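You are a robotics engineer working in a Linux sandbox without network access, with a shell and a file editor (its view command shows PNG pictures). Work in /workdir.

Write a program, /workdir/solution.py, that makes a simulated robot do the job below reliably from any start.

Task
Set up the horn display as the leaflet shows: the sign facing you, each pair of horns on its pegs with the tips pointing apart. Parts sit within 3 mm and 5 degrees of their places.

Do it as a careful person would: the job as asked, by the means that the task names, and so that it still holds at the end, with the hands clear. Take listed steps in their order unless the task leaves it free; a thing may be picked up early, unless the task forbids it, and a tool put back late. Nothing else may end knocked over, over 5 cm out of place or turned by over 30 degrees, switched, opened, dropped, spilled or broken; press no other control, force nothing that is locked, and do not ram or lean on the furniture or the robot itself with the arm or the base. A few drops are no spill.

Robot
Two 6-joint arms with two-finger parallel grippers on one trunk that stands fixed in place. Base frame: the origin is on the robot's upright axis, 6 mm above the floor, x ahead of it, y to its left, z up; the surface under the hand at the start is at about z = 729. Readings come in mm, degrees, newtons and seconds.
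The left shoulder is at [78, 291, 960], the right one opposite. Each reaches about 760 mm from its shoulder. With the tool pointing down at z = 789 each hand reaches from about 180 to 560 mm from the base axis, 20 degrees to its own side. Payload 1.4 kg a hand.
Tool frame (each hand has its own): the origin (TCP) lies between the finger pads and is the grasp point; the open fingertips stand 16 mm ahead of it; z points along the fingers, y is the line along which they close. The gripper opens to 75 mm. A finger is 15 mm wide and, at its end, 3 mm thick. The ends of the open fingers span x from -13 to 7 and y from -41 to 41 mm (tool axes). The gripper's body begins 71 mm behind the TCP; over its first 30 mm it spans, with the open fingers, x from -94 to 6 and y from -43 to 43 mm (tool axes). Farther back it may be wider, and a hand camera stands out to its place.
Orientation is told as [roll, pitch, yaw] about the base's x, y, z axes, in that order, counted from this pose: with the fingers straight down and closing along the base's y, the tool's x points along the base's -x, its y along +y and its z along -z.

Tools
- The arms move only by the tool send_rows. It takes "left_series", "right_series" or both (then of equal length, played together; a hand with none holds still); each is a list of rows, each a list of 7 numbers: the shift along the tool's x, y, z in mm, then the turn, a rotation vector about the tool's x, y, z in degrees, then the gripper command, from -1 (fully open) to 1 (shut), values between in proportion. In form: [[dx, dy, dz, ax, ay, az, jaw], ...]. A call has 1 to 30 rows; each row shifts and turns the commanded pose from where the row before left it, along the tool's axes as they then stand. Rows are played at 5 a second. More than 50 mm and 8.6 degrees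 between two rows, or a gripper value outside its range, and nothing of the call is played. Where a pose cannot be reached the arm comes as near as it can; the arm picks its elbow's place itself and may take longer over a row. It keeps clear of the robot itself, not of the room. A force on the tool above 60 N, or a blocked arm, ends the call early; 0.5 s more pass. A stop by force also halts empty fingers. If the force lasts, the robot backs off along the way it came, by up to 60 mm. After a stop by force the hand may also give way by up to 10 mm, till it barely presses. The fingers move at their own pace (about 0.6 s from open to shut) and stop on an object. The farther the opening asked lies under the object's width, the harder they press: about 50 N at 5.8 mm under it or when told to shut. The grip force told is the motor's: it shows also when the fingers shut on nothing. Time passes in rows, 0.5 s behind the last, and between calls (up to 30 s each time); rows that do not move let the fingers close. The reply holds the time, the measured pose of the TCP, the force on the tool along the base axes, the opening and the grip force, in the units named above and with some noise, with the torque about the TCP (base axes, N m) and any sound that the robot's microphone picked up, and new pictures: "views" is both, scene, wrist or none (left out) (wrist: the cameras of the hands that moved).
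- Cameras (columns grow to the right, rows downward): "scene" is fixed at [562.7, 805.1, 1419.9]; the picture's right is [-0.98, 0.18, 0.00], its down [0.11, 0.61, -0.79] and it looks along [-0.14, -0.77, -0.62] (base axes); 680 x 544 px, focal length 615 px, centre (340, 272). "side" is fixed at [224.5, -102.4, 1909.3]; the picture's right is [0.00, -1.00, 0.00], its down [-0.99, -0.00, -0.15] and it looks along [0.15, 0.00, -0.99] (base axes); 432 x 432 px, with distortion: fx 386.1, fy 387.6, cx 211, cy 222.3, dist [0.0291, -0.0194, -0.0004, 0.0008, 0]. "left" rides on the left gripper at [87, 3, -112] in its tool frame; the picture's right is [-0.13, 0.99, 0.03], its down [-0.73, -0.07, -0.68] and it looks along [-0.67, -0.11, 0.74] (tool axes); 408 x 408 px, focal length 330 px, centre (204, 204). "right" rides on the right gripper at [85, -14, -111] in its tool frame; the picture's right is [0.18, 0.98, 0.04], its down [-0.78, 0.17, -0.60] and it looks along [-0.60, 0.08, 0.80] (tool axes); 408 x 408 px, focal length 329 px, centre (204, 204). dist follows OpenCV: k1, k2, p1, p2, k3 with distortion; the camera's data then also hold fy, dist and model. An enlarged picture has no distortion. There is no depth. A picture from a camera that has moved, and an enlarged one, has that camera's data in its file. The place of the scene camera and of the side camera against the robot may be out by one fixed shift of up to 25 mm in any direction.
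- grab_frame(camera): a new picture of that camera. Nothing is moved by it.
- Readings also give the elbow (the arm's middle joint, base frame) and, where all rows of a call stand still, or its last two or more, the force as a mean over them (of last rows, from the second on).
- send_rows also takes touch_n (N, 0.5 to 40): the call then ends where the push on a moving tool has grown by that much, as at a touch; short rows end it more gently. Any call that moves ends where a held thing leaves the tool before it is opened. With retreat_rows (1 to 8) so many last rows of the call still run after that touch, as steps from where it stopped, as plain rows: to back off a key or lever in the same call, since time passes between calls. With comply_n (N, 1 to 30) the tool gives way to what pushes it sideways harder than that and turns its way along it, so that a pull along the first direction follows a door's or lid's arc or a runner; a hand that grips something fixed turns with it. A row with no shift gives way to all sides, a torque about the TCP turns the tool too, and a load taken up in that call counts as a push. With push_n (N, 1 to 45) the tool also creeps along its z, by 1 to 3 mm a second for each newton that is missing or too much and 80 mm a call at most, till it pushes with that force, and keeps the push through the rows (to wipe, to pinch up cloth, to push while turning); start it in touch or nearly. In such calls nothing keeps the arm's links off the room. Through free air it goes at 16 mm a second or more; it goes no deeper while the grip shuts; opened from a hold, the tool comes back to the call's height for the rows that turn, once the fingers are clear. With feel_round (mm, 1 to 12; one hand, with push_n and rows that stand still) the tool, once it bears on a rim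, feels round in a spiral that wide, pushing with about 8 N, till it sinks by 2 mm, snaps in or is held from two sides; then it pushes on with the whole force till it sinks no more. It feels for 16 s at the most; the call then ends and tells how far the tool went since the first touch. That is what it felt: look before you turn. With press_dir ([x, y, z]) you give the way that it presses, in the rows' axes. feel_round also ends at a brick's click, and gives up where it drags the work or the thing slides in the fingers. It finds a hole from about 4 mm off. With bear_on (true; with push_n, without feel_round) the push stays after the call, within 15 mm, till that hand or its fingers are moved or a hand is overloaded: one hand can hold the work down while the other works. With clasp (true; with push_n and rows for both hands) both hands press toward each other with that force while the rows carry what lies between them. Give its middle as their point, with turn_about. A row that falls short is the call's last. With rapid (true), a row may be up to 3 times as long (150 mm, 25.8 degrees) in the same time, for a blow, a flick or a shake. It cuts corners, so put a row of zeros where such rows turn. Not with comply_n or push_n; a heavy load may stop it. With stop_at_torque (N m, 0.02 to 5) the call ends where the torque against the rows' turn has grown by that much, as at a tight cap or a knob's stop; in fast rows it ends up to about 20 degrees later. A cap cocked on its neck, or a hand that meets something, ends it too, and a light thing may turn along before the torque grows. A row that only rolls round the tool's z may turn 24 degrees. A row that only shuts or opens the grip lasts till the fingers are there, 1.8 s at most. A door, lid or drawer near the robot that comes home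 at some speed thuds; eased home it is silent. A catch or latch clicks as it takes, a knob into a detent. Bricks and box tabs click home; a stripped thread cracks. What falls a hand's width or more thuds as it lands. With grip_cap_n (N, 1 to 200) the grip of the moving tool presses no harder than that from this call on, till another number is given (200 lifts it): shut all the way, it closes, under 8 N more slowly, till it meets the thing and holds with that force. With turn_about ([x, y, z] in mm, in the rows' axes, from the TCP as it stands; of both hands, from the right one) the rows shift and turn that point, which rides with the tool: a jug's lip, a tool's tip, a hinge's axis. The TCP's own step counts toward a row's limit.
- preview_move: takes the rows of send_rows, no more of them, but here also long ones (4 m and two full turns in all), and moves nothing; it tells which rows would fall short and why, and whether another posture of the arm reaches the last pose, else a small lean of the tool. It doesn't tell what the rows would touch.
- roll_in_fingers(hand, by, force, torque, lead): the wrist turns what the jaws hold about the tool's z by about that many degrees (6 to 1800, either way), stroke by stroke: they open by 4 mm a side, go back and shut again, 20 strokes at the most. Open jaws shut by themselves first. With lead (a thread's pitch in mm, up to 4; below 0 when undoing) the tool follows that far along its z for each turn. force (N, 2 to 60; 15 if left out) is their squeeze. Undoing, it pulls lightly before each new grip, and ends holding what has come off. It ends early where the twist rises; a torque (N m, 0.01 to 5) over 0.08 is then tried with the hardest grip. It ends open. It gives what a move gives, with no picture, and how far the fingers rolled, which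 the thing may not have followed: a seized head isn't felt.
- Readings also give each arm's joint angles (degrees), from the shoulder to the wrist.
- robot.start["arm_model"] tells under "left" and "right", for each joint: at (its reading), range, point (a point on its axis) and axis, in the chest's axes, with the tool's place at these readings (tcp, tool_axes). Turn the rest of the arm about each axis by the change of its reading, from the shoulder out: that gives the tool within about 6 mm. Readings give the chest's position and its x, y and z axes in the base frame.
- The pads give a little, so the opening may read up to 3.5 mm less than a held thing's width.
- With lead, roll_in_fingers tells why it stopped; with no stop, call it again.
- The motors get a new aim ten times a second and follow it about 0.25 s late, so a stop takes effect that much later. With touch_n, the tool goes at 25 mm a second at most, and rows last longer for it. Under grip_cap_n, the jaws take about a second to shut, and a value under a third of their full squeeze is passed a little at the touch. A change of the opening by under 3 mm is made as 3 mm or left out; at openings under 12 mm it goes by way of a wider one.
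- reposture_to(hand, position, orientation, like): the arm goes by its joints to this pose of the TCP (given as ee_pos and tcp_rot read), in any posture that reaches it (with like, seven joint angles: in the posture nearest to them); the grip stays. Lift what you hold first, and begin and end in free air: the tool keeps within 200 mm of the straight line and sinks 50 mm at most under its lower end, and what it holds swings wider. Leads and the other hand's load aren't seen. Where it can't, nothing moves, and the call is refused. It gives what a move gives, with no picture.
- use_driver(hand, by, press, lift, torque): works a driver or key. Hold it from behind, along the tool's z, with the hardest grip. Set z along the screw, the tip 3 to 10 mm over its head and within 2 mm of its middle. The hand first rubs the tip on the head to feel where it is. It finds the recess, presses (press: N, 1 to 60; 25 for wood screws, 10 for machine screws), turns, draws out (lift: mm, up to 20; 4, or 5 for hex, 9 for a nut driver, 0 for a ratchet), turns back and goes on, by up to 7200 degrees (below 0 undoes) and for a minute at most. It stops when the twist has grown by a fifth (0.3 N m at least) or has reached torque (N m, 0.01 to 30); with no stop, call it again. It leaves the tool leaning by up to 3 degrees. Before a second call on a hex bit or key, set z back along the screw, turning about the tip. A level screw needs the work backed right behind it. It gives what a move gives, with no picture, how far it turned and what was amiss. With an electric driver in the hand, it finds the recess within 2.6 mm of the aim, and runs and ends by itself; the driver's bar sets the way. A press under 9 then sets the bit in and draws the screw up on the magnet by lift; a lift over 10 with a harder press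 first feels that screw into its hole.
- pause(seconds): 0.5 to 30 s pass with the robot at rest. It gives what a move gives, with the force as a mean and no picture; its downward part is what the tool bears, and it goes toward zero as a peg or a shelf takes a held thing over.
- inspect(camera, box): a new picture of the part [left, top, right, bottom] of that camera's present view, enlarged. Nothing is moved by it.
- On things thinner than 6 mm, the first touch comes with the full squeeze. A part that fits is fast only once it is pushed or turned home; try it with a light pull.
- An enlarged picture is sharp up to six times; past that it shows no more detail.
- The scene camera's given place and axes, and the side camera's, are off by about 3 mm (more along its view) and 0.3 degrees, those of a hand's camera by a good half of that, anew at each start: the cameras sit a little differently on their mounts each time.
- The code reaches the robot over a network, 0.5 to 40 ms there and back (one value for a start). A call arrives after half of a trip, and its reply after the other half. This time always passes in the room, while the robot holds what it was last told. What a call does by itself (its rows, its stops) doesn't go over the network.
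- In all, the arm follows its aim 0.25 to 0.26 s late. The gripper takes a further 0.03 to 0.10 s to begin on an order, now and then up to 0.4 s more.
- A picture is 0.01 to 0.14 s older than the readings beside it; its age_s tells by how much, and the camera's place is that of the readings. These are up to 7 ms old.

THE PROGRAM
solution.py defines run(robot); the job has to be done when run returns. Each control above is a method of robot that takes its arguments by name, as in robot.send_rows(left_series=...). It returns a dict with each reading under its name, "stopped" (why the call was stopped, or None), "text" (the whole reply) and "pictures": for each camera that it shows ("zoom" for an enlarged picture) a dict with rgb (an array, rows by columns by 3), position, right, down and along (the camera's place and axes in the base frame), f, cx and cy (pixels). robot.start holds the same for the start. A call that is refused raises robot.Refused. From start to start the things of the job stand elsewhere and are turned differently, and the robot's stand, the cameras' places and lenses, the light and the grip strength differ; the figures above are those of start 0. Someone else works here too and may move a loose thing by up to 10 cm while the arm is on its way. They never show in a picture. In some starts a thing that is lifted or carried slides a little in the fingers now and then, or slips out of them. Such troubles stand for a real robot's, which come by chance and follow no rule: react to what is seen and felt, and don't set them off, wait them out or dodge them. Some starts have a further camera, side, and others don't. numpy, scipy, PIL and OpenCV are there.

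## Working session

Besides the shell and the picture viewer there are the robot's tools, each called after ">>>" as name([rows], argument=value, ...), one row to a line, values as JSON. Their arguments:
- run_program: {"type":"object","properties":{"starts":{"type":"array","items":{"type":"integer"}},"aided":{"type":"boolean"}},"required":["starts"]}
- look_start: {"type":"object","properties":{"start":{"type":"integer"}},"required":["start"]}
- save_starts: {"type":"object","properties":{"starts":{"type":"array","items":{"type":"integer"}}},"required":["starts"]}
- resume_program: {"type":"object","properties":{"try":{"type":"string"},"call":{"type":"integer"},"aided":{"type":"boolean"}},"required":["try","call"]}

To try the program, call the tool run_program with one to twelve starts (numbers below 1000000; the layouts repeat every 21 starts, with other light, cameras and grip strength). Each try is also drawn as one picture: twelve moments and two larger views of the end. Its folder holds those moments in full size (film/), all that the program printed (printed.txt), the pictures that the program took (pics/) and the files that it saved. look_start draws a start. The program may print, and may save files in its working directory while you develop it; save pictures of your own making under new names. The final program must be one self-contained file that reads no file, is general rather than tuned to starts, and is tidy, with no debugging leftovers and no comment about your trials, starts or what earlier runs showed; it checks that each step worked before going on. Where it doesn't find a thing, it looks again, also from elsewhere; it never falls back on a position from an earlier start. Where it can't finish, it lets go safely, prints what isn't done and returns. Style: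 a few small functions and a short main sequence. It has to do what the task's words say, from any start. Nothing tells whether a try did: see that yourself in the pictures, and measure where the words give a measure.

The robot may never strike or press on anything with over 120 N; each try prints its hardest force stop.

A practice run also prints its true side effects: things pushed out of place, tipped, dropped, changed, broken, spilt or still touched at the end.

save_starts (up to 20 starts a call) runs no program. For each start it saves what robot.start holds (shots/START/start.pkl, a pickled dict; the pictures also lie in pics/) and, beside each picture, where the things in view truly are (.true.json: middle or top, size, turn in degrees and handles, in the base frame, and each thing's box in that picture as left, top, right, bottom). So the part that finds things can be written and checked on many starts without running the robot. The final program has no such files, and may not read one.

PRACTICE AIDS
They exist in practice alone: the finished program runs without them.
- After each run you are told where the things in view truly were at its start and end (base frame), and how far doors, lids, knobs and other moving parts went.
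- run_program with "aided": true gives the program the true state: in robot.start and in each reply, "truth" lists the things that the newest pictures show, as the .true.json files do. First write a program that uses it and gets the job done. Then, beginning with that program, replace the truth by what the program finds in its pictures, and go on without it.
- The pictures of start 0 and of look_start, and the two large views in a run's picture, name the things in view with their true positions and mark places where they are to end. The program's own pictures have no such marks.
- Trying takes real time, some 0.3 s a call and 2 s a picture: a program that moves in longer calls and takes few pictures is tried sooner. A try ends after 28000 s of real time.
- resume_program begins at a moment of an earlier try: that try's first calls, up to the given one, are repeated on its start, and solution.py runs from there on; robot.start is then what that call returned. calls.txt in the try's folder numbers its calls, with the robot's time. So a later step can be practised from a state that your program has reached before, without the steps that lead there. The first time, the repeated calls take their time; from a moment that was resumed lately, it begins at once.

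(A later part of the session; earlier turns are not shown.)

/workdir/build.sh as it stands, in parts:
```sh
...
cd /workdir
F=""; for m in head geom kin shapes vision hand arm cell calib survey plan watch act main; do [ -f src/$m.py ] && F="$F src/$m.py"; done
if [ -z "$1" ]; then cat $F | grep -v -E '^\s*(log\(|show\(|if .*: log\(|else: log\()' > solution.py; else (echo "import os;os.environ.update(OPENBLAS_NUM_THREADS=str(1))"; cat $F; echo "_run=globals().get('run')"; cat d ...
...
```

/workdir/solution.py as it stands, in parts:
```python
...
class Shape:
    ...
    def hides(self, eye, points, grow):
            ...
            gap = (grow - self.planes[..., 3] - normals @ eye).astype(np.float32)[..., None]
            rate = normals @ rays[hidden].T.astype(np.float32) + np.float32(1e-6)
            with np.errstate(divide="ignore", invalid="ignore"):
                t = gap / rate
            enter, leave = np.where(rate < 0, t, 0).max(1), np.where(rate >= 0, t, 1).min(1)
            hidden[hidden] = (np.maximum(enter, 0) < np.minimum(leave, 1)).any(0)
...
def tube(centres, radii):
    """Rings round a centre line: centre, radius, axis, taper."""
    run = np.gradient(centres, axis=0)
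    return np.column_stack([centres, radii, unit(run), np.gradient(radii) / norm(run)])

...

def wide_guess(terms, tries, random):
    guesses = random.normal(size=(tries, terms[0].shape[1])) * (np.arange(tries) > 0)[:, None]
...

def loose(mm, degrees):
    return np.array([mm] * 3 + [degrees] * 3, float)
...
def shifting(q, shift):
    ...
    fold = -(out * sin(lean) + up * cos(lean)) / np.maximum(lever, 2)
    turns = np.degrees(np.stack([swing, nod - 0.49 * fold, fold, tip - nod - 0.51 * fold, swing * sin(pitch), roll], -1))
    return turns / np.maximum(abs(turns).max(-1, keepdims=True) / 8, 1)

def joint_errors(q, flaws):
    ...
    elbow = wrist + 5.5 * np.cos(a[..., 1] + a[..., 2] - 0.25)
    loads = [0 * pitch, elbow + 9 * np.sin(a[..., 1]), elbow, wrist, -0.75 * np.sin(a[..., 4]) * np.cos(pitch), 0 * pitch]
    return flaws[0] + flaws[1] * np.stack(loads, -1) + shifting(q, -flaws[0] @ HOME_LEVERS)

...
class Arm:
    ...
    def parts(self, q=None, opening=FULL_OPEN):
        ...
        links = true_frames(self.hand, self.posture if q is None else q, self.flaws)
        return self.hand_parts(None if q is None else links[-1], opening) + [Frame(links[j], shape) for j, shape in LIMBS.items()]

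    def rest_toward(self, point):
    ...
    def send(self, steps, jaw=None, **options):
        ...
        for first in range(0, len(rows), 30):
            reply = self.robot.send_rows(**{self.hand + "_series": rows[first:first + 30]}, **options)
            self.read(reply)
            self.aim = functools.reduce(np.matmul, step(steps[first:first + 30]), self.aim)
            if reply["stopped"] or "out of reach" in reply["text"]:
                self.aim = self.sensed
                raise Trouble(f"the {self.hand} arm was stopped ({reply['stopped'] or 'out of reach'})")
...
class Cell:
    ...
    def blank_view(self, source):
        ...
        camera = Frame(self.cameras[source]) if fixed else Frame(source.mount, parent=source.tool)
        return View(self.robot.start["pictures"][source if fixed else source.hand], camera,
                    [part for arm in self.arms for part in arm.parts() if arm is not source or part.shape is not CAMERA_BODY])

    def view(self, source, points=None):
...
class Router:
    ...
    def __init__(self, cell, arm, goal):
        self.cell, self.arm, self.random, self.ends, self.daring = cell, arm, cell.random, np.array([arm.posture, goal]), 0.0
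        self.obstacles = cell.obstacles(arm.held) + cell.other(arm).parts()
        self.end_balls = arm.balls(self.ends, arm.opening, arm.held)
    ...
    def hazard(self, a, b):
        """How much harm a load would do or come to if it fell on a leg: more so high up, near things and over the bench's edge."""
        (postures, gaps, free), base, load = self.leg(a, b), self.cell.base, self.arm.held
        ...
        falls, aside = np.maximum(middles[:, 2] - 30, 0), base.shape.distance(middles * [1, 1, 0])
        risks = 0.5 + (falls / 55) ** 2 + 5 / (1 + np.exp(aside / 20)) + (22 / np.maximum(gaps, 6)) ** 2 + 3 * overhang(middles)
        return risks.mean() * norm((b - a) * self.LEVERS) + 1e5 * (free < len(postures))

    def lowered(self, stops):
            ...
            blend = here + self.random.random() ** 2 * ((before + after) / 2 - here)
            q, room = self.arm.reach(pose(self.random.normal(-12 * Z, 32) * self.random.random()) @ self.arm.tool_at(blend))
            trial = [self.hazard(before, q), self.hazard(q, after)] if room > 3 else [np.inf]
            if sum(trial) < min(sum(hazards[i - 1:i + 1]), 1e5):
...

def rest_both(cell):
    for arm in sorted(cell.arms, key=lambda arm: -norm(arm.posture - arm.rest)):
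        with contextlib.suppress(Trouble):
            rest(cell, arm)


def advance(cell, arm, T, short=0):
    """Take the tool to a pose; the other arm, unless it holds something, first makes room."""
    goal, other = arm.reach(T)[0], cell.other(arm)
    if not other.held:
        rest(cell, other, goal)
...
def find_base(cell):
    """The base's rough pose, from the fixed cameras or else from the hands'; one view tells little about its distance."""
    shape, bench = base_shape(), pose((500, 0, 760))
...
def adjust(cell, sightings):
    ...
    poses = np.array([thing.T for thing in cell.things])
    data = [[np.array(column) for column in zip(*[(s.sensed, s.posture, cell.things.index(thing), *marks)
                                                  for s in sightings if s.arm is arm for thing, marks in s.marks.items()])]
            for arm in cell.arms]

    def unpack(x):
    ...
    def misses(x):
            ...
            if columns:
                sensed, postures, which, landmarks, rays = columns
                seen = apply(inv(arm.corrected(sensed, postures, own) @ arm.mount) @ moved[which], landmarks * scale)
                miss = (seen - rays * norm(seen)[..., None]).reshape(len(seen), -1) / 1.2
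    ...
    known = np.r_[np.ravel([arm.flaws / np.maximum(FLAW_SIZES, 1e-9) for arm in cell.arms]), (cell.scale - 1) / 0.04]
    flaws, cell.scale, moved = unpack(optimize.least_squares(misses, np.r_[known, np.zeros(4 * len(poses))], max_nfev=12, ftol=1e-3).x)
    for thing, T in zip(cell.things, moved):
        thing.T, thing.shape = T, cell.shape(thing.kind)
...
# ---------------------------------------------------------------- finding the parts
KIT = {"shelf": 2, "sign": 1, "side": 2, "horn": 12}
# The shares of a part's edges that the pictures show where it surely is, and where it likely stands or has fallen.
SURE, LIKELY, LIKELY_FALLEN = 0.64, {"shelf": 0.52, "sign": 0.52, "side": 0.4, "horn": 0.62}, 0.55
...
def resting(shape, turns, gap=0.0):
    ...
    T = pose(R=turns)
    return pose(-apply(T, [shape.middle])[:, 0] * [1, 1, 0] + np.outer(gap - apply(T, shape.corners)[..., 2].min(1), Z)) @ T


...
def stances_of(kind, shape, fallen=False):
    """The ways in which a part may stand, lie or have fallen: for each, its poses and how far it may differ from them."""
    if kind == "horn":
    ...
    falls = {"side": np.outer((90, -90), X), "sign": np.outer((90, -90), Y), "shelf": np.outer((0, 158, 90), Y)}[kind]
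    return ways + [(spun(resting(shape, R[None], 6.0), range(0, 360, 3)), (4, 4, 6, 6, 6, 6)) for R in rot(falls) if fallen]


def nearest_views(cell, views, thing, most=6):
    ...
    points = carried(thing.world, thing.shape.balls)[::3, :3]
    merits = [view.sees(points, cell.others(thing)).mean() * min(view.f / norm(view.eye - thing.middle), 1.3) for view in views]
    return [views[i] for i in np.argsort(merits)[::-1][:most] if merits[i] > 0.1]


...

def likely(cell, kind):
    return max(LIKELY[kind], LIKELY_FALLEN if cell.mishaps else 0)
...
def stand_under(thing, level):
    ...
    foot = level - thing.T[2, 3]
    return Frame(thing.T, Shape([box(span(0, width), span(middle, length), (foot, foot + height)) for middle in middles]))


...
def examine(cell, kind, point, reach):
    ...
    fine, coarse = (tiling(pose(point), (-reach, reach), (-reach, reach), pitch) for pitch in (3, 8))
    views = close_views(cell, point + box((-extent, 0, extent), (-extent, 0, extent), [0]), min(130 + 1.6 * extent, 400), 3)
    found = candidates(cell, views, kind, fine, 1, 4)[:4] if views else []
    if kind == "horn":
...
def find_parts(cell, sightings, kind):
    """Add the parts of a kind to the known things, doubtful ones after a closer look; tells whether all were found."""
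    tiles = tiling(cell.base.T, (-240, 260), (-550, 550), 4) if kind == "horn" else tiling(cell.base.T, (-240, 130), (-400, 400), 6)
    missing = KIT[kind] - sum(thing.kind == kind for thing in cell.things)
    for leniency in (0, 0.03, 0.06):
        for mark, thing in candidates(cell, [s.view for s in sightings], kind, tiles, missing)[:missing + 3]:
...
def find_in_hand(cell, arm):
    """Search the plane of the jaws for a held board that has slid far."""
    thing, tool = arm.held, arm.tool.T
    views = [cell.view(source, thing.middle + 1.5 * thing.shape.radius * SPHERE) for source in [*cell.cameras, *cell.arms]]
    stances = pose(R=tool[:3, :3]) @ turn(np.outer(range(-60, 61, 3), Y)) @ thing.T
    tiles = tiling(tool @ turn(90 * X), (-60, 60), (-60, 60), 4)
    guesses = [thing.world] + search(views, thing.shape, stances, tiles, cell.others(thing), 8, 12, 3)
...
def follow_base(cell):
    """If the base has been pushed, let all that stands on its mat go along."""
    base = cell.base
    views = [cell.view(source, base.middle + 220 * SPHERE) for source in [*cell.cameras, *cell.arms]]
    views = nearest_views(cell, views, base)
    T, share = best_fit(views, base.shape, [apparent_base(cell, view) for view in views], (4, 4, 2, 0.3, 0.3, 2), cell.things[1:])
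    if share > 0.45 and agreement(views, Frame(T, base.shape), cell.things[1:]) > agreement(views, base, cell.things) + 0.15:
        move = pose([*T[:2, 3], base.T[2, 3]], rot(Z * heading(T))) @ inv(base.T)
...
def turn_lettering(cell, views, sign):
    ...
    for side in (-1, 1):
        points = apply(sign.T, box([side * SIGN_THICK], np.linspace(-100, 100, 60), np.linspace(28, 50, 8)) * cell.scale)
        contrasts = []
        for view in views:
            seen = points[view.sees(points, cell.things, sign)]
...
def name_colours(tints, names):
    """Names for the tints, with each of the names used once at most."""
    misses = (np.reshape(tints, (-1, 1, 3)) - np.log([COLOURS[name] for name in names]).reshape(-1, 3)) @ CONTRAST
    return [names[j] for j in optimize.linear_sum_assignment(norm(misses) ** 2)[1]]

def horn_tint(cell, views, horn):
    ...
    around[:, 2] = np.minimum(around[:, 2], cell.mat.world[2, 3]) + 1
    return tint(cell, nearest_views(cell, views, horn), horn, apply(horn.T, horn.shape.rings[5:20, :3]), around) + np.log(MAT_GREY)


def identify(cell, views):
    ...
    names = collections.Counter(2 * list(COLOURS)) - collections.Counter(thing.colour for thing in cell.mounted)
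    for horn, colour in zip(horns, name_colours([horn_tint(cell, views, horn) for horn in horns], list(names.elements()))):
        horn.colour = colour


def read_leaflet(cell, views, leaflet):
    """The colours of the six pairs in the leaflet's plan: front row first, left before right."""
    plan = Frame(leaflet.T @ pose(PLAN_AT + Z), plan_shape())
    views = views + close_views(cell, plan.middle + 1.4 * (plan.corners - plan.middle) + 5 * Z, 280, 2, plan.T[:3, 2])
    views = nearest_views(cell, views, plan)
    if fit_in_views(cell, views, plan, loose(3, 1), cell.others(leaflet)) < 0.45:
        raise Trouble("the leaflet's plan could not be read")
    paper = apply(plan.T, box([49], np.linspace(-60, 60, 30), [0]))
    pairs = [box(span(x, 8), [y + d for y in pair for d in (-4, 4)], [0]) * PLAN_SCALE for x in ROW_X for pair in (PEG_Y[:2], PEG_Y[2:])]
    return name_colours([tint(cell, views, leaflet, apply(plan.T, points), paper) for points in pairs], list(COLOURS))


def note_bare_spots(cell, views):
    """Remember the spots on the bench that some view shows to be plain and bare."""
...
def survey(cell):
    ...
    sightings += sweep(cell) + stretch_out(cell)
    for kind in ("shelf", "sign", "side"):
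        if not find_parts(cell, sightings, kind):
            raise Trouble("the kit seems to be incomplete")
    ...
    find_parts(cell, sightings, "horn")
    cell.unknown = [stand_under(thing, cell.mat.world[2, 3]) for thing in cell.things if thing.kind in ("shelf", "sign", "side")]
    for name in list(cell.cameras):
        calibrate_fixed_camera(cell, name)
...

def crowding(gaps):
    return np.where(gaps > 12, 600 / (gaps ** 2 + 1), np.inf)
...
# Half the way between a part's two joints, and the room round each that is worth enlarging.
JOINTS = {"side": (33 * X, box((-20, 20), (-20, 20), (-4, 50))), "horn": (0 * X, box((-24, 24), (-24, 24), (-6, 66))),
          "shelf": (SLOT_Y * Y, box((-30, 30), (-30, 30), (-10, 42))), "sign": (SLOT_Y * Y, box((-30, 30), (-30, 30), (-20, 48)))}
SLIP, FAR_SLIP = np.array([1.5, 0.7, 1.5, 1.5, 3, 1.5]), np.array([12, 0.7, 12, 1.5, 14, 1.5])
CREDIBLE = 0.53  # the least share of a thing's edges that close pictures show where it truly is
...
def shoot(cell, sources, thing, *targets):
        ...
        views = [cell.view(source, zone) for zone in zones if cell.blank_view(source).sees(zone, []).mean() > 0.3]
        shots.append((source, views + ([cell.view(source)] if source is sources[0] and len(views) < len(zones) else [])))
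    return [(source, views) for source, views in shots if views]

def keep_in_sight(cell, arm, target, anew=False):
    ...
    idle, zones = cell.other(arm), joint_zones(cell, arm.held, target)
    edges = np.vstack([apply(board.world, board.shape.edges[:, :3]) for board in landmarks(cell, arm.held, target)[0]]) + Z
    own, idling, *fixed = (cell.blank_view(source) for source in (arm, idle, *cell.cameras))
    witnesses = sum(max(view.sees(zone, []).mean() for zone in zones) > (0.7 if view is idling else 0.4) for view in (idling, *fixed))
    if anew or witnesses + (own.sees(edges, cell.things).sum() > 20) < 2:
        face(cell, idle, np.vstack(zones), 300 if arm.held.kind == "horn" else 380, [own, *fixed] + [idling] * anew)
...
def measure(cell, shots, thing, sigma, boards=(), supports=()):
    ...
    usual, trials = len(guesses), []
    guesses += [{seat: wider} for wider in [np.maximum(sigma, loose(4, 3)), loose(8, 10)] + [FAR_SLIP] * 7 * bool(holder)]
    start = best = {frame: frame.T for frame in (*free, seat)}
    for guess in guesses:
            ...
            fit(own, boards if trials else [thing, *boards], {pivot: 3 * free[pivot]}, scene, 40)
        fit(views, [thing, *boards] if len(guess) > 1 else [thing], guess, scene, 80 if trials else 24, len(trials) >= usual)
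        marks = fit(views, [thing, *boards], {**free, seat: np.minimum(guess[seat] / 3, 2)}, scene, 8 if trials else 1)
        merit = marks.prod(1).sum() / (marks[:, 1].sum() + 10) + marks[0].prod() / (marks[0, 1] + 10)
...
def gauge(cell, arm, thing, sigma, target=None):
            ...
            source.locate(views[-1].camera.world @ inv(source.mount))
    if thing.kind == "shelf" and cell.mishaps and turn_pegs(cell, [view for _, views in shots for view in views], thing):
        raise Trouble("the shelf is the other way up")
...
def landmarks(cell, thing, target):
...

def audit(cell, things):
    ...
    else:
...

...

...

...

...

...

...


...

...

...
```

```bash
cd /workdir && cat > tmp/a.py <<'EOF'
from sub import *
import re
open('src/head.py','w').write('''"""Sets up the horn display: two sides, two shelves, the sign and twelve horns.

The parts are found and measured by fitting the edges of their models to pictures. The arms first learn how they err by
looking at the display's base from many sides. Each part is then taken, regripped if need be, and worked into its joints
under the cameras' watch. It counts as mounted once it is seen in its place; after a failed step it is looked for anew.
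Lengths are in mm, angles in degrees, and poses are 4 x 4 matrices.
"""
'''+open('src/head.py').read())
# shapes
sub('shapes','''    run = np.gradient(centres, axis=0)
    return np.column_stack([centres, radii, unit(run), np.gradient(radii) / norm(run)])''','''    along = np.gradient(centres, axis=0)
    return np.column_stack([centres, radii, unit(along), np.gradient(radii) / norm(along)])''')
# vision
sub('vision','''"""For the thing's visible edge points: how they shift with the free frames, edges nearby, and how plain they should be."""''','''"""For the thing's visible edge points: how they shift with the free frames, edges nearby, and their weights."""''')
sub('vision','Returns for each thing the share of its edges that were met, with every view counting, and how many points were seen.','Returns for each thing the share of its edges that were met, with every view counting, and how many points showed.')
s=open('src/vision.py').read();a=s.index('def best_guess');b=s.index('def fit(')
open('src/vision.py','w').write(s[:a]+re.sub(r'\bplaces\b','peaks',s[a:b])+s[b:].replace('\n\n\n\n','\n\n\n'))
# arm
sub('arm','''    turns = np.degrees(np.stack([swing, nod - 0.49 * fold, fold, tip - nod - 0.51 * fold, swing * sin(pitch), roll], -1))
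''','''    turns = [swing, nod - 0.49 * fold, fold, tip - nod - 0.51 * fold, swing * sin(pitch), roll]
    turns = np.degrees(np.stack(turns, -1))
''')
sub('arm','''    loads = [0 * pitch, elbow + 9 * np.sin(a[..., 1]), elbow, wrist, -0.75 * np.sin(a[..., 4]) * np.cos(pitch), 0 * pitch]
''','''    shoulder, sideways = elbow + 9 * np.sin(a[..., 1]), -0.75 * np.sin(a[..., 4]) * np.cos(pitch)
    loads = [0 * pitch, shoulder, elbow, wrist, sideways, 0 * pitch]
''')
sub('arm','''        return self.hand_parts(None if q is None else links[-1], opening) + [Frame(links[j], shape) for j, shape in LIMBS.items()]
''','''        limbs = [Frame(links[j], shape) for j, shape in LIMBS.items()]
        return self.hand_parts(None if q is None else links[-1], opening) + limbs
''')
sub('arm','''            reply = self.robot.send_rows(**{self.hand + "_series": rows[first:first + 30]}, **options)
''','''            try:
                reply = self.robot.send_rows(**{self.hand + "_series": rows[first:first + 30]}, **options)
            except self.robot.Refused as refusal:
                raise Trouble(f"the {self.hand} arm refused to move ({refusal})") from refusal
''')
# cell
sub('cell','''        return View(self.robot.start["pictures"][source if fixed else source.hand], camera,
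                    [part for arm in self.arms for part in arm.parts() if arm is not source or part.shape is not CAMERA_BODY])
''','''        screens = [part for arm in self.arms for part in arm.parts()
                   if arm is not source or part.shape is not CAMERA_BODY]
        return View(self.robot.start["pictures"][source if fixed else source.hand], camera, screens)
''')
sub('cell','''        self.cell, self.arm, self.random, self.ends, self.daring = cell, arm, cell.random, np.array([arm.posture, goal]), 0.0
''','''        self.cell, self.arm, self.random = cell, arm, cell.random
        self.ends, self.daring = np.array([arm.posture, goal]), 0.0
''')
sub('cell','''"""How much harm a load would do or come to if it fell on a leg: more so high up, near things and over the bench's edge."""''','''"""How much harm a fall of the load would do on a leg: more high up, near things and at the bench's edge."""''')
sub('cell','''        risks = 0.5 + (falls / 55) ** 2 + 5 / (1 + np.exp(aside / 20)) + (22 / np.maximum(gaps, 6)) ** 2 + 3 * overhang(middles)
''','''        nearness = 5 / (1 + np.exp(aside / 20)) + (22 / np.maximum(gaps, 6)) ** 2
        risks = 0.5 + (falls / 55) ** 2 + nearness + 3 * overhang(middles)
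''')
sub('cell','''            q, room = self.arm.reach(pose(self.random.normal(-12 * Z, 32) * self.random.random()) @ self.arm.tool_at(blend))
''','''            shift = self.random.normal(-12 * Z, 32) * self.random.random()
            q, room = self.arm.reach(pose(shift) @ self.arm.tool_at(blend))
''')
# calib
sub('calib','''"""The base's rough pose, from the fixed cameras or else from the hands'; one view tells little about its distance."""''','''"""The base's rough pose, from the fixed cameras or else from the hands'; one view tells little of its distance."""''')
sub('calib','''    data = [[np.array(column) for column in zip(*[(s.sensed, s.posture, cell.things.index(thing), *marks)
                                                  for s in sightings if s.arm is arm for thing, marks in s.marks.items()])]
            for arm in cell.arms]
''','''    records = [[(s.sensed, s.posture, cell.things.index(thing), *marks)
                for s in sightings if s.arm is arm for thing, marks in s.marks.items()] for arm in cell.arms]
    data = [[np.array(column) for column in zip(*rows)] for rows in records]
''')
sub('calib','''sensed, postures, which, landmarks, rays = columns''','''sensed, postures, which, points, rays = columns''')
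sub('calib','''moved[which], landmarks * scale)''','''moved[which], points * scale)''')
sub('calib','''    flaws, cell.scale, moved = unpack(optimize.least_squares(misses, np.r_[known, np.zeros(4 * len(poses))], max_nfev=12, ftol=1e-3).x)
''','''    solution = optimize.least_squares(misses, np.r_[known, np.zeros(4 * len(poses))], max_nfev=12, ftol=1e-3)
    flaws, cell.scale, moved = unpack(solution.x)
''')
# survey
sub('survey','''    return pose(-apply(T, [shape.middle])[:, 0] * [1, 1, 0] + np.outer(gap - apply(T, shape.corners)[..., 2].min(1), Z)) @ T
''','''    middles, lowest = apply(T, [shape.middle])[:, 0], apply(T, shape.corners)[..., 2].min(1)
    return pose(np.outer(gap - lowest, Z) - middles * [1, 1, 0]) @ T
''')
sub('survey','''"""The ways in which a part may stand, lie or have fallen: for each, its poses and how far it may differ from them."""''','''"""The ways in which a part may stand, lie or have fallen: for each, its poses and how far it may be off them."""''')
sub('survey','''    return ways + [(spun(resting(shape, R[None], 6.0), range(0, 360, 3)), (4, 4, 6, 6, 6, 6)) for R in rot(falls) if fallen]
''','''    if fallen:
        ways += [(spun(resting(shape, R[None], 6.0), range(0, 360, 3)), (4, 4, 6, 6, 6, 6)) for R in rot(falls)]
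    return ways
''')
sub('survey','''    merits = [view.sees(points, cell.others(thing)).mean() * min(view.f / norm(view.eye - thing.middle), 1.3) for view in views]
''','''    merits = [view.sees(points, cell.others(thing)).mean() * min(view.f / norm(view.eye - thing.middle), 1.3)
              for view in views]
''')
sub('survey','''    return Frame(thing.T, Shape([box(span(0, width), span(middle, length), (foot, foot + height)) for middle in middles]))
''','''    blocks = [box(span(0, width), span(middle, length), (foot, foot + height)) for middle in middles]
    return Frame(thing.T, Shape(blocks))
''')
sub('survey','''    views = close_views(cell, point + box((-extent, 0, extent), (-extent, 0, extent), [0]), min(130 + 1.6 * extent, 400), 3)
''','''    views = close_views(cell, point + extent * box((-1, 0, 1), (-1, 0, 1), [0]), min(130 + 1.6 * extent, 400), 3)
''')
sub('survey','''    tiles = tiling(cell.base.T, (-240, 260), (-550, 550), 4) if kind == "horn" else tiling(cell.base.T, (-240, 130), (-400, 400), 6)
    missing = KIT[kind] - sum(thing.kind == kind for thing in cell.things)
''','''    area = ((-240, 260), (-550, 550), 4) if kind == "horn" else ((-240, 130), (-400, 400), 6)
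    tiles, missing = tiling(cell.base.T, *area), KIT[kind] - sum(thing.kind == kind for thing in cell.things)
''')
sub('survey','''    thing, tool = arm.held, arm.tool.T
    views = [cell.view(source, thing.middle + 1.5 * thing.shape.radius * SPHERE) for source in [*cell.cameras, *cell.arms]]
''','''    thing, tool = arm.held, arm.tool.T
    around = thing.middle + 1.5 * thing.shape.radius * SPHERE
    views = [cell.view(source, around) for source in [*cell.cameras, *cell.arms]]
''')
sub('survey','''    base = cell.base
    views = [cell.view(source, base.middle + 220''','''    base, others = cell.base, cell.others(cell.base)
    views = [cell.view(source, base.middle + 220''')
sub('survey','''    T, share = best_fit(views, base.shape, [apparent_base(cell, view) for view in views], (4, 4, 2, 0.3, 0.3, 2), cell.things[1:])
''','''    guesses = [apparent_base(cell, view) for view in views]
    T, share = best_fit(views, base.shape, guesses, (4, 4, 2, 0.3, 0.3, 2), others)
''')
sub('survey','''agreement(views, Frame(T, base.shape), cell.things[1:]) > agreement(views, base, cell.things) + 0.15:''','''agreement(views, Frame(T, base.shape), others) > agreement(views, base, others) + 0.15:''')
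sub('survey','''        points = apply(sign.T, box([side * SIGN_THICK], np.linspace(-100, 100, 60), np.linspace(28, 50, 8)) * cell.scale)
        contrasts = []
''','''        band = box([side * SIGN_THICK], np.linspace(-100, 100, 60), np.linspace(28, 50, 8))
        points, contrasts = apply(sign.T, band * cell.scale), []
''')
sub('survey','''    return tint(cell, nearest_views(cell, views, horn), horn, apply(horn.T, horn.shape.rings[5:20, :3]), around) + np.log(MAT_GREY)
''','''    body = apply(horn.T, horn.shape.rings[5:20, :3])
    return tint(cell, nearest_views(cell, views, horn), horn, body, around) + np.log(MAT_GREY)
''')
sub('survey','''    for horn, colour in zip(horns, name_colours([horn_tint(cell, views, horn) for horn in horns], list(names.elements()))):
''','''    tints = [horn_tint(cell, views, horn) for horn in horns]
    for horn, colour in zip(horns, name_colours(tints, list(names.elements()))):
''')
subdef('survey','read_leaflet','''
def read_leaflet(cell, views, leaflet):
    """The colours of the six pairs in the leaflet's plan: front row first, left before right."""
    drawing = Frame(leaflet.T @ pose(PLAN_AT + Z), plan_shape())
    around = drawing.middle + 1.4 * (drawing.corners - drawing.middle) + 5 * Z
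    views = nearest_views(cell, views + close_views(cell, around, 280, 2, drawing.T[:3, 2]), drawing)
    if fit_in_views(cell, views, drawing, loose(3, 1), cell.others(leaflet)) < 0.45:
        raise Trouble("the leaflet's plan could not be read")
    paper = apply(drawing.T, box([49], np.linspace(-60, 60, 30), [0]))
    pairs = [apply(drawing.T, box(span(x, 8), [y + d for y in pair for d in (-4, 4)], [0]) * PLAN_SCALE)
             for x in ROW_X for pair in (PEG_Y[:2], PEG_Y[2:])]
    return name_colours([tint(cell, views, leaflet, points, paper) for points in pairs], list(COLOURS))
''')
sub('survey','''    cell.unknown = [stand_under(thing, cell.mat.world[2, 3]) for thing in cell.things if thing.kind in ("shelf", "sign", "side")]
''','''    cell.unknown = [stand_under(thing, cell.mat.world[2, 3]) for thing in cell.things if thing.kind in BOARDS]
''')
sub('survey','''    for kind in ("shelf", "sign", "side"):
        if not find''','''    for kind in BOARDS:
        if not find''')
sub('survey','''KIT = {"shelf": 2, "sign": 1, "side": 2, "horn": 12}
''','''KIT, BOARDS = {"shelf": 2, "sign": 1, "side": 2, "horn": 12}, ("shelf", "sign", "side")
''')
# plan
sub('plan','''10: 6.7}, "sign": {2''','''10: 6.7},
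         "sign": {2''')
sub('plan','''    grips, rings = grips_at([spot], bend @ rot(np.outer(range(6, 360, 12), Z)), range(-fan, fan + 1, 6), depth), cell.shape("horn").rings
''','''    grips = grips_at([spot], bend @ rot(np.outer(range(6, 360, 12), Z)), range(-fan, fan + 1, 6), depth)
    rings = cell.shape("horn").rings
''')
sub('plan','''0.3 * (z > 60)) for y in range(-132, 133, 12) for z in (30, 46, 56, 63)]
        sets = [grips_at(faces * k, along_x, fan, 4)] + [edge_pinches(cell, along_z, side) for side in (1, -1) if pinches]
''','''0.3 * (z > 60))
                 for y in range(-132, 133, 12) for z in (30, 46, 56, 63)]
        sets = [grips_at(faces * k, along_x, fan, 4)]
        sets += [edge_pinches(cell, along_z, side) for side in (1, -1) if pinches]
''')
sub('plan','''        sets += [horn_grips(cell, height, 156, depth) for height in (8, 18, 29, 42) for depth in (11, 14, 17) if pinches]
''','''        if pinches:
            sets += [horn_grips(cell, height, 156, depth) for height in (8, 18, 29, 42) for depth in (11, 14, 17)]
''')
sub('plan','''        grips = grips[clearance(carried(grips.pose, arm.opened(grips.width)[:, arm.hand_balls[:, 2] < level]), part) > gap]
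''','''        balls = arm.opened(grips.width)[:, arm.hand_balls[:, 2] < level]
        grips = grips[clearance(carried(grips.pose, balls), part) > gap]
''')
sub('plan','''    pairs = np.array([crowding(clearance(hands, giver.hand_parts(grip.pose, grip.width + spare), 60).min(0)) for grip in first])
''','''    pairs = np.array([crowding(clearance(hands, giver.hand_parts(grip.pose, grip.width + spare), 60).min(0))
                      for grip in first])
''')
sub('plan','''    best = cheapest(plan_hand_over(cell, thing, *entry, *exit) for entry in entries for exit in exits if entry[0] is not exit[0])
''','''    best = cheapest(plan_hand_over(cell, thing, giver, first, taker, second)
                    for giver, first in entries for taker, second in exits if giver is not taker)
''')
sub('plan','''    spots = cell.bare_spots[clearance(np.insert(cell.bare_spots + 15 * Z, 3, 0, 1)[:, None], cell.others(thing), 50) > 42]
''','''    probes = np.insert(cell.bare_spots + 15 * Z, 3, 0, 1)[:, None]
    spots = cell.bare_spots[clearance(probes, cell.others(thing), 50) > 42]
''')
sub('plan','''    return cheapest(Move(giving.min() + taking.min(), "set down", giver, first[giving.argmin()], T)
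                    for T, giving, taking in zip(poses, *(rate(cell, arm, thing, poses, grips) for arm, grips in sides)))
''','''    costs = [rate(cell, arm, thing, poses, grips) for arm, grips in sides]
    return cheapest(Move(giving.min() + taking.min(), "set down", giver, first[giving.argmin()], T)
                    for T, giving, taking in zip(poses, *costs))
''')
sub('plan','''                    for arm, first in entries for T in goal for grips in [mounting(cell, arm, thing, T, first)] if len(grips))
''','''                    for arm, first in entries for T in goal if len(grips := mounting(cell, arm, thing, T, first)))
''')
sub('plan','''for T in goal])) for arm in cell.arms]
''','''for T in goal]))
             for arm in cell.arms]
''')
sub('plan','''        slopes = (thing.T @ grips.pose)[:, 2, 1]
        grips.aside = pose(np.outer(np.clip(1.6 * slopes,''','''        rises = (thing.T @ grips.pose)[:, 2, 1]
        grips.aside = pose(np.outer(np.clip(1.6 * rises,''')
s=open('src/plan.py').read();a=s.index('def plan_horn_regrip');b=s.index('def plan_nudge')
open('src/plan.py','w').write(s[:a]+re.sub(r'\bupright\b','standing',s[a:b])+s[b:])
# watch
sub('watch','''(-4, 50))), "horn"''','''(-4, 50))),
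          "horn"''')
sub('watch','''(-10, 42))), "sign"''','''(-10, 42))),
          "sign"''')
sub('watch','''        shots.append((source, views + ([cell.view(source)] if source is sources[0] and len(views) < len(zones) else [])))
''','''        if source is sources[0] and len(views) < len(zones):
            views.append(cell.view(source))
        shots.append((source, views))
''')
sub('watch','''    edges = np.vstack([apply(board.world, board.shape.edges[:, :3]) for board in landmarks(cell, arm.held, target)[0]]) + Z
''','''    boards, _ = landmarks(cell, arm.held, target)
    edges = np.vstack([apply(part.world, part.shape.edges[:, :3]) for part in boards]) + Z
''')
sub('watch','''(0.7 if view is idling else 0.4) for view in (idling, *fixed))''','''(0.7 if view is idling else 0.4)
                    for view in (idling, *fixed))''')
sub('watch','''    guesses += [{seat: wider} for wider in [np.maximum(sigma, loose(4, 3)), loose(8, 10)] + [FAR_SLIP] * 7 * bool(holder)]
''','''    guesses += [{seat: np.maximum(sigma, loose(4, 3))}, {seat: loose(8, 10)}] + [{seat: FAR_SLIP}] * 7 * bool(holder)
''')
sub('watch','''        fit(views, [thing, *boards] if len(guess) > 1 else [thing], guess, scene, 80 if trials else 24, len(trials) >= usual)
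''','''        matched = [thing, *boards] if len(guess) > 1 else [thing]
        fit(views, matched, guess, scene, 80 if trials else 24, len(trials) >= usual)
''')
sub('watch','''turn_pegs(cell, [view for _, views in shots for view in views], thing):''','''turn_pegs(cell, [view for _, own in shots for view in own], thing):''')
sub('watch','''[board for board in boards if clearance(carried(target, thing.shape.balls), [board]) < 1]''','''[part for part in boards if clearance(carried(target, thing.shape.balls), [part]) < 1]''')
sub('watch','''        shots = [(None, [view]) for view in close_views(cell, points, 170 + 15 * len(things), 2 + len(things) // 3, behind, 80)]
        sigma = np.r_[0.6, 0.6, 0.3, 0.03, 0.03, 6]
''','''        views = close_views(cell, points, 170 + 15 * len(things), 2 + len(things) // 3, behind, 80)
        shots, sigma = [(None, [view]) for view in views], np.r_[0.6, 0.6, 0.3, 0.03, 0.03, 6]
''')
sub('watch','''        shares.append(measure(cell, shots + shoot(cell, sources, thing), thing, sigma, *landmarks(cell, thing, thing.T))[0])
''','''        own = shoot(cell, sources, thing)
        shares.append(measure(cell, shots + own, thing, sigma, *landmarks(cell, thing, thing.T))[0])
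''')
# act
sub('act','''    sigma = loose(1, 0.7) if thing.kind != "horn" else np.r_[1, 1, 0.5, 0.1, 0.1, 1.5] if upright(thing) else loose(1.5, 4)
    opened = grip.pose @ grip.aside
''','''    opened, sigma = grip.pose @ grip.aside, loose(1, 0.7)
    if thing.kind == "horn":
        sigma = np.r_[1, 1, 0.5, 0.1, 0.1, 1.5] if upright(thing) else loose(1.5, 4)
''')
sub('act','''    drops, drift = np.linspace(0, height + PRELOAD, 11)[1:], arm.drift(joints(cell, arm.held.kind, arm.held.world).mean(0))
''','''    drops = np.linspace(0, height + PRELOAD, 11)[1:]
    drift = arm.drift(joints(cell, arm.held.kind, arm.held.world).mean(0))
''')
sub('act','''        return depth > np.interp(-offset(place, thing.world)[4], (9, 14), (ENTERED, 1.5)) and abs(left[:, 0] - 0.7).max() < 1.5
''','''        lean = -offset(place, thing.world)[4]
        return depth > np.interp(lean, (9, 14), (ENTERED, 1.5)) and abs(left[:, 0] - 0.7).max() < 1.5
''')
sub('act','''"""Right the held thing in the mouth of its joints, and lower it as far as the arm reaches; returns how far it falls short."""''','''"""Right the held thing in its joints' mouth, and lower it as far as the arm reaches; returns the shortfall."""''')
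sub('act','''            work_in, lead, felt = tip_in, 2.2 * cell.base.T[:3, 0] + 2 * Z, rim
        else:
            work_in, lead = rub_in, -0.7 * arm.drift(thing.world[:3, 3]) + np.r_[cell.random.normal(0, 0.7, 2), 0] * (attempt > 1)
        settle(arm, pose((rim + 2) * Z + lead) @ target @ inv(thing.T), joints(cell, thing.kind, thing.T), 1.0 if thing.kind == "sign" else 0.6)
''','''            work_in, lead, within, felt = tip_in, 2.2 * cell.base.T[:3, 0] + 2 * Z, 1.0, rim
        else:
            scatter = np.r_[cell.random.normal(0, 0.7, 2), 0] * (attempt > 1)
            work_in, lead, within = rub_in, scatter - 0.7 * arm.drift(thing.world[:3, 3]), 0.6
        settle(arm, pose((rim + 2) * Z + lead) @ target @ inv(thing.T), joints(cell, thing.kind, thing.T), within)
''')
sub('act','''    cell.last_grips = {thing: [grip_list([inv(thing.T) @ tool], [arm.held_width], [-2])]} if thing.kind == "horn" else {}
''','''    if thing.kind == "horn":
        cell.last_grips = {thing: [grip_list([inv(thing.T) @ tool], [arm.held_width], [-2])]}
''')
# main
sub('main','''at(SLOT_X, y, 0, 0)) for name''','''at(SLOT_X, y, 0, 0))
             for name''')
sub('main','''levels[row], 0, 180)) for name''','''levels[row], 0, 180))
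              for name''')
sub('main','''    return next((thing for thing in cell.mounted if thing.kind == place.kind and sits(thing, cell.base.T @ place.poses)), None)
''','''    """The mounted part that sits in a place, if there is one."""
    poses = cell.base.T @ place.poses
    return next((thing for thing in cell.mounted if thing.kind == place.kind and sits(thing, poses)), None)
''')
for m in 'geom kin shapes vision hand arm cell calib survey plan watch act main'.split():
    s=open(f'src/{m}.py').read();open(f'src/{m}.py','w').write('\n\n'+s.strip('\n')+'\n')
EOF
python - < tmp/a.py && bash build.sh && sed -i 's/>128/>120/' lint.py && python lint.py solution.py
```

```text
2541 solution.py
UNDEF? unit np
UNDEF? norm np
UNDEF? rot np
UNDEF? rot Rotation
UNDEF? rotvec Rotation
UNDEF? pose np
UNDEF? inv np
UNDEF? apply np
UNDEF? offset np
UNDEF? between np
UNDEF? heading np
UNDEF? joints_of np
UNDEF? frames np
UNDEF? solve_arm np
UNDEF? box itertools
UNDEF? box np
UNDEF? line np
UNDEF? loop np
UNDEF? prism np
UNDEF? circle np
UNDEF? tube np
UNDEF? pegs np
UNDEF? board np
UNDEF? tongue np
UNDEF? side_shape np
UNDEF? horn_line CubicSpline
UNDEF? horn_line np
UNDEF? horn_shape np
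UNDEF? plan_shape np
UNDEF? leaflet_shape np
UNDEF? kit_shape functools
UNDEF? slopes ndimage
UNDEF? slopes np
UNDEF? camera_pose np
UNDEF? edge_peaks ndimage
UNDEF? edge_peaks np
UNDEF? edge_terms np
UNDEF? best_guess np
UNDEF? wide_guess np
UNDEF? guess_in_turn np
UNDEF? fit np
UNDEF? loose np
UNDEF? edge_maps cv2
UNDEF? edge_maps np
UNDEF? score_tile np
UNDEF? search np
UNDEF? tiling np
UNDEF? spun np
UNDEF? hand_shape np
UNDEF? hand_shape functools
UNDEF? hand_balls np
UNDEF? carried np
UNDEF? clearance np
UNDEF? shifting np
UNDEF? joint_errors np
UNDEF? overhang np
UNDEF? travel ndimage
UNDEF? travel np
UNDEF? rest np
UNDEF? rest_both contextlib
UNDEF? face np
UNDEF? best_fit np
UNDEF? find_base np
UNDEF? adjust optimize
UNDEF? adjust np
UNDEF? adjust unpack
BIG adjust 31
UNDEF? refine itertools
UNDEF? calibrate_mount np
UNDEF? resting np
UNDEF? lying np
UNDEF? stances_of np
UNDEF? nearest_views np
UNDEF? agreement np
UNDEF? stand_under np
UNDEF? close_views np
UNDEF? tumbled_boards np
UNDEF? find_in_hand np
UNDEF? turn_lettering np
UNDEF? turn_pegs np
UNDEF? tint np
SHADOW name_colours misses
UNDEF? name_colours optimize
UNDEF? name_colours np
UNDEF? horn_tint np
UNDEF? identify collections
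UNDEF? read_leaflet np
UNDEF? note_bare_spots np
UNDEF? furnish np
UNDEF? grip_list np
UNDEF? joined np
UNDEF? grips_at np
UNDEF? horn_grips np
UNDEF? edge_pinches np
UNDEF? all_grips np
UNDEF? all_grips functools
BIG all_grips 35
UNDEF? leaning np
UNDEF? standable np
UNDEF? rate np
UNDEF? usable np
UNDEF? ways_to_take np
UNDEF? mounting np
UNDEF? some np
UNDEF? crowding np
UNDEF? plan_hand_over np
UNDEF? plan_board_regrip itertools
UNDEF? plan_set_down np
UNDEF? plan_horn_regrip itertools
UNDEF? plan_horn_regrip np
UNDEF? plan_nudge np
UNDEF? joints np
UNDEF? joint_zones np
UNDEF? keep_in_sight np
UNDEF? measure np
BIG measure 38
UNDEF? audit np
UNDEF? ease np
UNDEF? settle np
UNDEF? within_reach np
UNDEF? reachable np
UNDEF? reach_for np
UNDEF? take np
UNDEF? plunge np
UNDEF? rub np
UNDEF? tip_in np
UNDEF? in_mouth np
UNDEF? stand_up np
UNDEF? insert np
UNDEF? nudge np
UNDEF? places itertools
UNDEF? places at
UNDEF? places np
UNDEF? recover contextlib
UNDEF? recover np
UNDEF? fill contextlib
UNDEF? fill trouble
UNDEF? put_away contextlib
UNDEF? run trouble
UNDEF? __init__ np
UNDEF? __init__ ConvexHull
UNDEF? __add__ np
UNDEF? outline np
UNDEF? plainness np
SHADOW hides rate
UNDEF? hides np
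UNDEF? distance np
UNDEF? sketches np
UNDEF? sketches functools
UNDEF? balls np
UNDEF? balls functools
UNDEF? attach np
UNDEF? __init__ np
UNDEF? grain cv2
UNDEF? grain np
UNDEF? grain functools
UNDEF? project np
UNDEF? rays np
UNDEF? window np
UNDEF? sample np
UNDEF? sample cv2
UNDEF? __init__ np
UNDEF? read Rotation
UNDEF? reach np
UNDEF? rest_toward np
UNDEF? opened np
UNDEF? balls np
UNDEF? gaps np
UNDEF? drift np
UNDEF? send np
UNDEF? send refusal
UNDEF? send functools
UNDEF? follow np
UNDEF? slide np
UNDEF? trace np
UNDEF? set_jaw np
UNDEF? __init__ np
UNDEF? __init__ np
UNDEF? leg np
UNDEF? branch np
UNDEF? find np
UNDEF? hazard np
UNDEF? lowered np
UNDEF? measure np
241 functions
```

```bash
cd /workdir && cat src_031/head.py >> src/head.py && cat > tmp/a.py <<'EOF'
from sub import *
s=open('src/head.py').read().rstrip('\n')+'\n';open('src/head.py','w').write(s)
sub('survey','''    misses = (np.reshape(tints''','''    errors = (np.reshape(tints''')
sub('survey','norm(misses) ** 2','norm(errors) ** 2')
sub('shapes','''            rate = normals @ rays[hidden]''','''            speed = normals @ rays[hidden]''')
sub('shapes','t = gap / rate','t = gap / speed')
sub('shapes','np.where(rate < 0, t, 0).max(1), np.where(rate >= 0, t, 1)','np.where(speed < 0, t, 0).max(1), np.where(speed >= 0, t, 1)')
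def doc(f,head,text): sub(f,head+'\n',head+'\n    """'+text+'"""\n')
doc('act','def take(cell, arm, thing, grip):','Close the hand on a thing, and check by the opening that it is there.')
doc('act','def pick(cell, arm, thing, grip):','Take a loose thing, lift it, and see how it sits in the fingers.')
doc('act','def release(cell, arm, place, expected):','Let go of the thing at its place and check it; the grip on a horn is kept in mind for a correction.')
doc('act','def turn_on_peg(cell, arm, horn, grip, place):','Turn a horn that sits on its peg till its tip points the right way.')
doc('act','def hand_over(cell, giver, target, grip):','Hold the thing out at a pose, and let the other hand take it.')
doc('act','def carry_out(cell, thing, move):','Make a planned move with a thing.')
doc('main','def run(robot):','Survey the bench, assemble the display, clear the hands, and tell what is not done.')
doc('plan','def crowding(gaps):','A cost for narrow gaps between the two arms.')
doc('vision','def loose(mm, degrees):','Six sigmas: alike for the three shifts, and for the three turns.')
doc('survey','def likely(cell, kind):','The mark that a part needs to count as found.')
doc('vision','def wide_guess(terms, tries, random):','The best of many scattered guesses.')
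EOF
python - < tmp/a.py && bash build.sh && python lint.py solution.py; head -30 solution.py; grep -n "def replay" -A25 dev.py
```

```text
2563 solution.py
UNDEF? adjust unpack
BIG adjust 31
BIG all_grips 35
BIG measure 38
UNDEF? places at
UNDEF? fill trouble
UNDEF? run trouble
UNDEF? send refusal
241 functions
"""Sets up the horn display: two sides, two shelves, the sign and twelve horns.

The parts are found and measured by fitting the edges of their models to pictures. The arms first learn how they err by
looking at the display's base from many sides. Each part is then taken, regripped if need be, and worked into its joints
under the cameras' watch. It counts as mounted once it is seen in its place; after a failed step it is looked for anew.
Lengths are in mm, angles in degrees, and poses are 4 x 4 matrices.
"""
import collections
import contextlib
import functools
import itertools

import cv2
import numpy as np
from scipy import ndimage, optimize
from scipy.interpolate import CubicSpline
from scipy.spatial import ConvexHull
from scipy.spatial.transform import Rotation


# ---------------------------------------------------------------- geometry
X, Y, Z = np.eye(3)
DOWN = np.diag([-1.0, 1.0, -1.0])


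def unit(v):
    v = np.asarray(v, float)
    return v / np.maximum(np.linalg.norm(v, axis=-1, keepdims=True), 1e-12)


42:def replay(run,upto=1e9,patch='',quiet=False):
43-    """runs that try's own solution.py on its record; returns its globals"""
44-    G={};exec(compile(open(f'/workdir/runs/{run}/solution.py').read(),f'/workdir/runs/{run}/solution.py','exec'),G);G['_lf']=open(os.devnull,'w') if quiet else sys.stdout;G['draw']=draw;G['End']=End;G['dump_state']=lambda *a,**k:0;exec(patch,G)
45-    try: G['run'](Replay(run,upto))
46-    except End: pass
47-    except G['Trouble'] as e: print('Trouble',e)
48-    return G
49-class Fake:
50-    """kinematic stand-in for the robot"""
51-    class Refused(Exception): pass
52-    def __init__(s,i): s.start=start(i);s.r=dict(s.start);s.T={h:rd(s.r,h) for h in SHOULDER};s.rows=0
53-    def send_rows(s,**k):
54-        for h in SHOULDER:
55-            for row in k.get(h+'_series',[]):
56-                assert norm(np.array(row[:3]))<=50 and norm(np.array(row[3:6]))<=8.6,row
57-                s.T[h]=s.T[h]@step(np.array(row[:6]));s.r[h+'_grip_width']=(1-row[6])*37.5;s.rows+=1
58-            q=solve_arm(h,s.T[h])[0];g=1 if h=='left' else -1
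59-            s.r[h+'_ee_pos']=s.T[h][:3,3];s.r[h+'_tcp_rot']=Rotation.from_matrix(s.T[h][:3,:3]@DOWN).as_euler('xyz',degrees=True);s.r[h+'_joint angles']=[-g*q[0],q[1],0,q[2]+90,q[3]+90,g*q[4]+90,g*q[5]]
60-        s.rows+=3;return s.r
61-    def inspect(s,camera,box): return {'pictures':{'zoom':s.start['pictures'][camera]}}
62-def true_base(T):
63-    sg=[t for t in T if 'sign' in t['name']][0];s=sg['size'][0]/288;R=rot(Z*(sg['yaw']-90));return pose(sg['centre']-Z*36*s+R@[120*s,0,19.5*s],R),s
64-def true_things(T):
65-    s=[t for t in T if 'sign' in t['name']][0]['size'][0]/288;out=[]
66-    for t in T:
67-        k=[k for k in ('side','shelf','sign','horn') if k in t['name']][0];R=rot(Z*(t['yaw']+90))
```

```bash
cd /workdir && cat > tmp/a.py <<'EOF'
from sub import *
subdef('cell','rest_both','''
def rest_both(cell):
    """Take both arms to rest; one that finds no way tries again after the other has moved."""
    rested = []
    for arm in 2 * sorted(cell.arms, key=lambda arm: -norm(arm.posture - arm.rest)):
        with contextlib.suppress(Trouble):
            if arm not in rested:
                rest(cell, arm)
                rested.append(arm)
''')
subdef('main','run','''
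def report(cell, wanted):
    missing = [place.name for place in wanted if not occupant(cell, place)] if wanted else ["the whole display"]
    print(f"Not done: {', '.join(missing)}." if missing else "The display is set up.")


def run(robot):
    """Survey the bench, assemble the display, clear the hands, and tell what is not done."""
    cell, wanted = Cell(robot), []
    try:
        colours = survey(cell)
        wanted = places(cell, colours)
        assemble(cell, wanted)
    except (Trouble, robot.Refused) as trouble:
        print(f"Giving up: {trouble}.")
    put_away(cell)
    rest_both(cell)
    report(cell, wanted)
''')
EOF
python - < tmp/a.py && bash build.sh && python lint.py solution.py | grep -v UNDEF; bash build.sh exp11.py
```

```text
2571 solution.py
BIG adjust 31
BIG all_grips 35
BIG measure 38
242 functions
2702 solution.py
```

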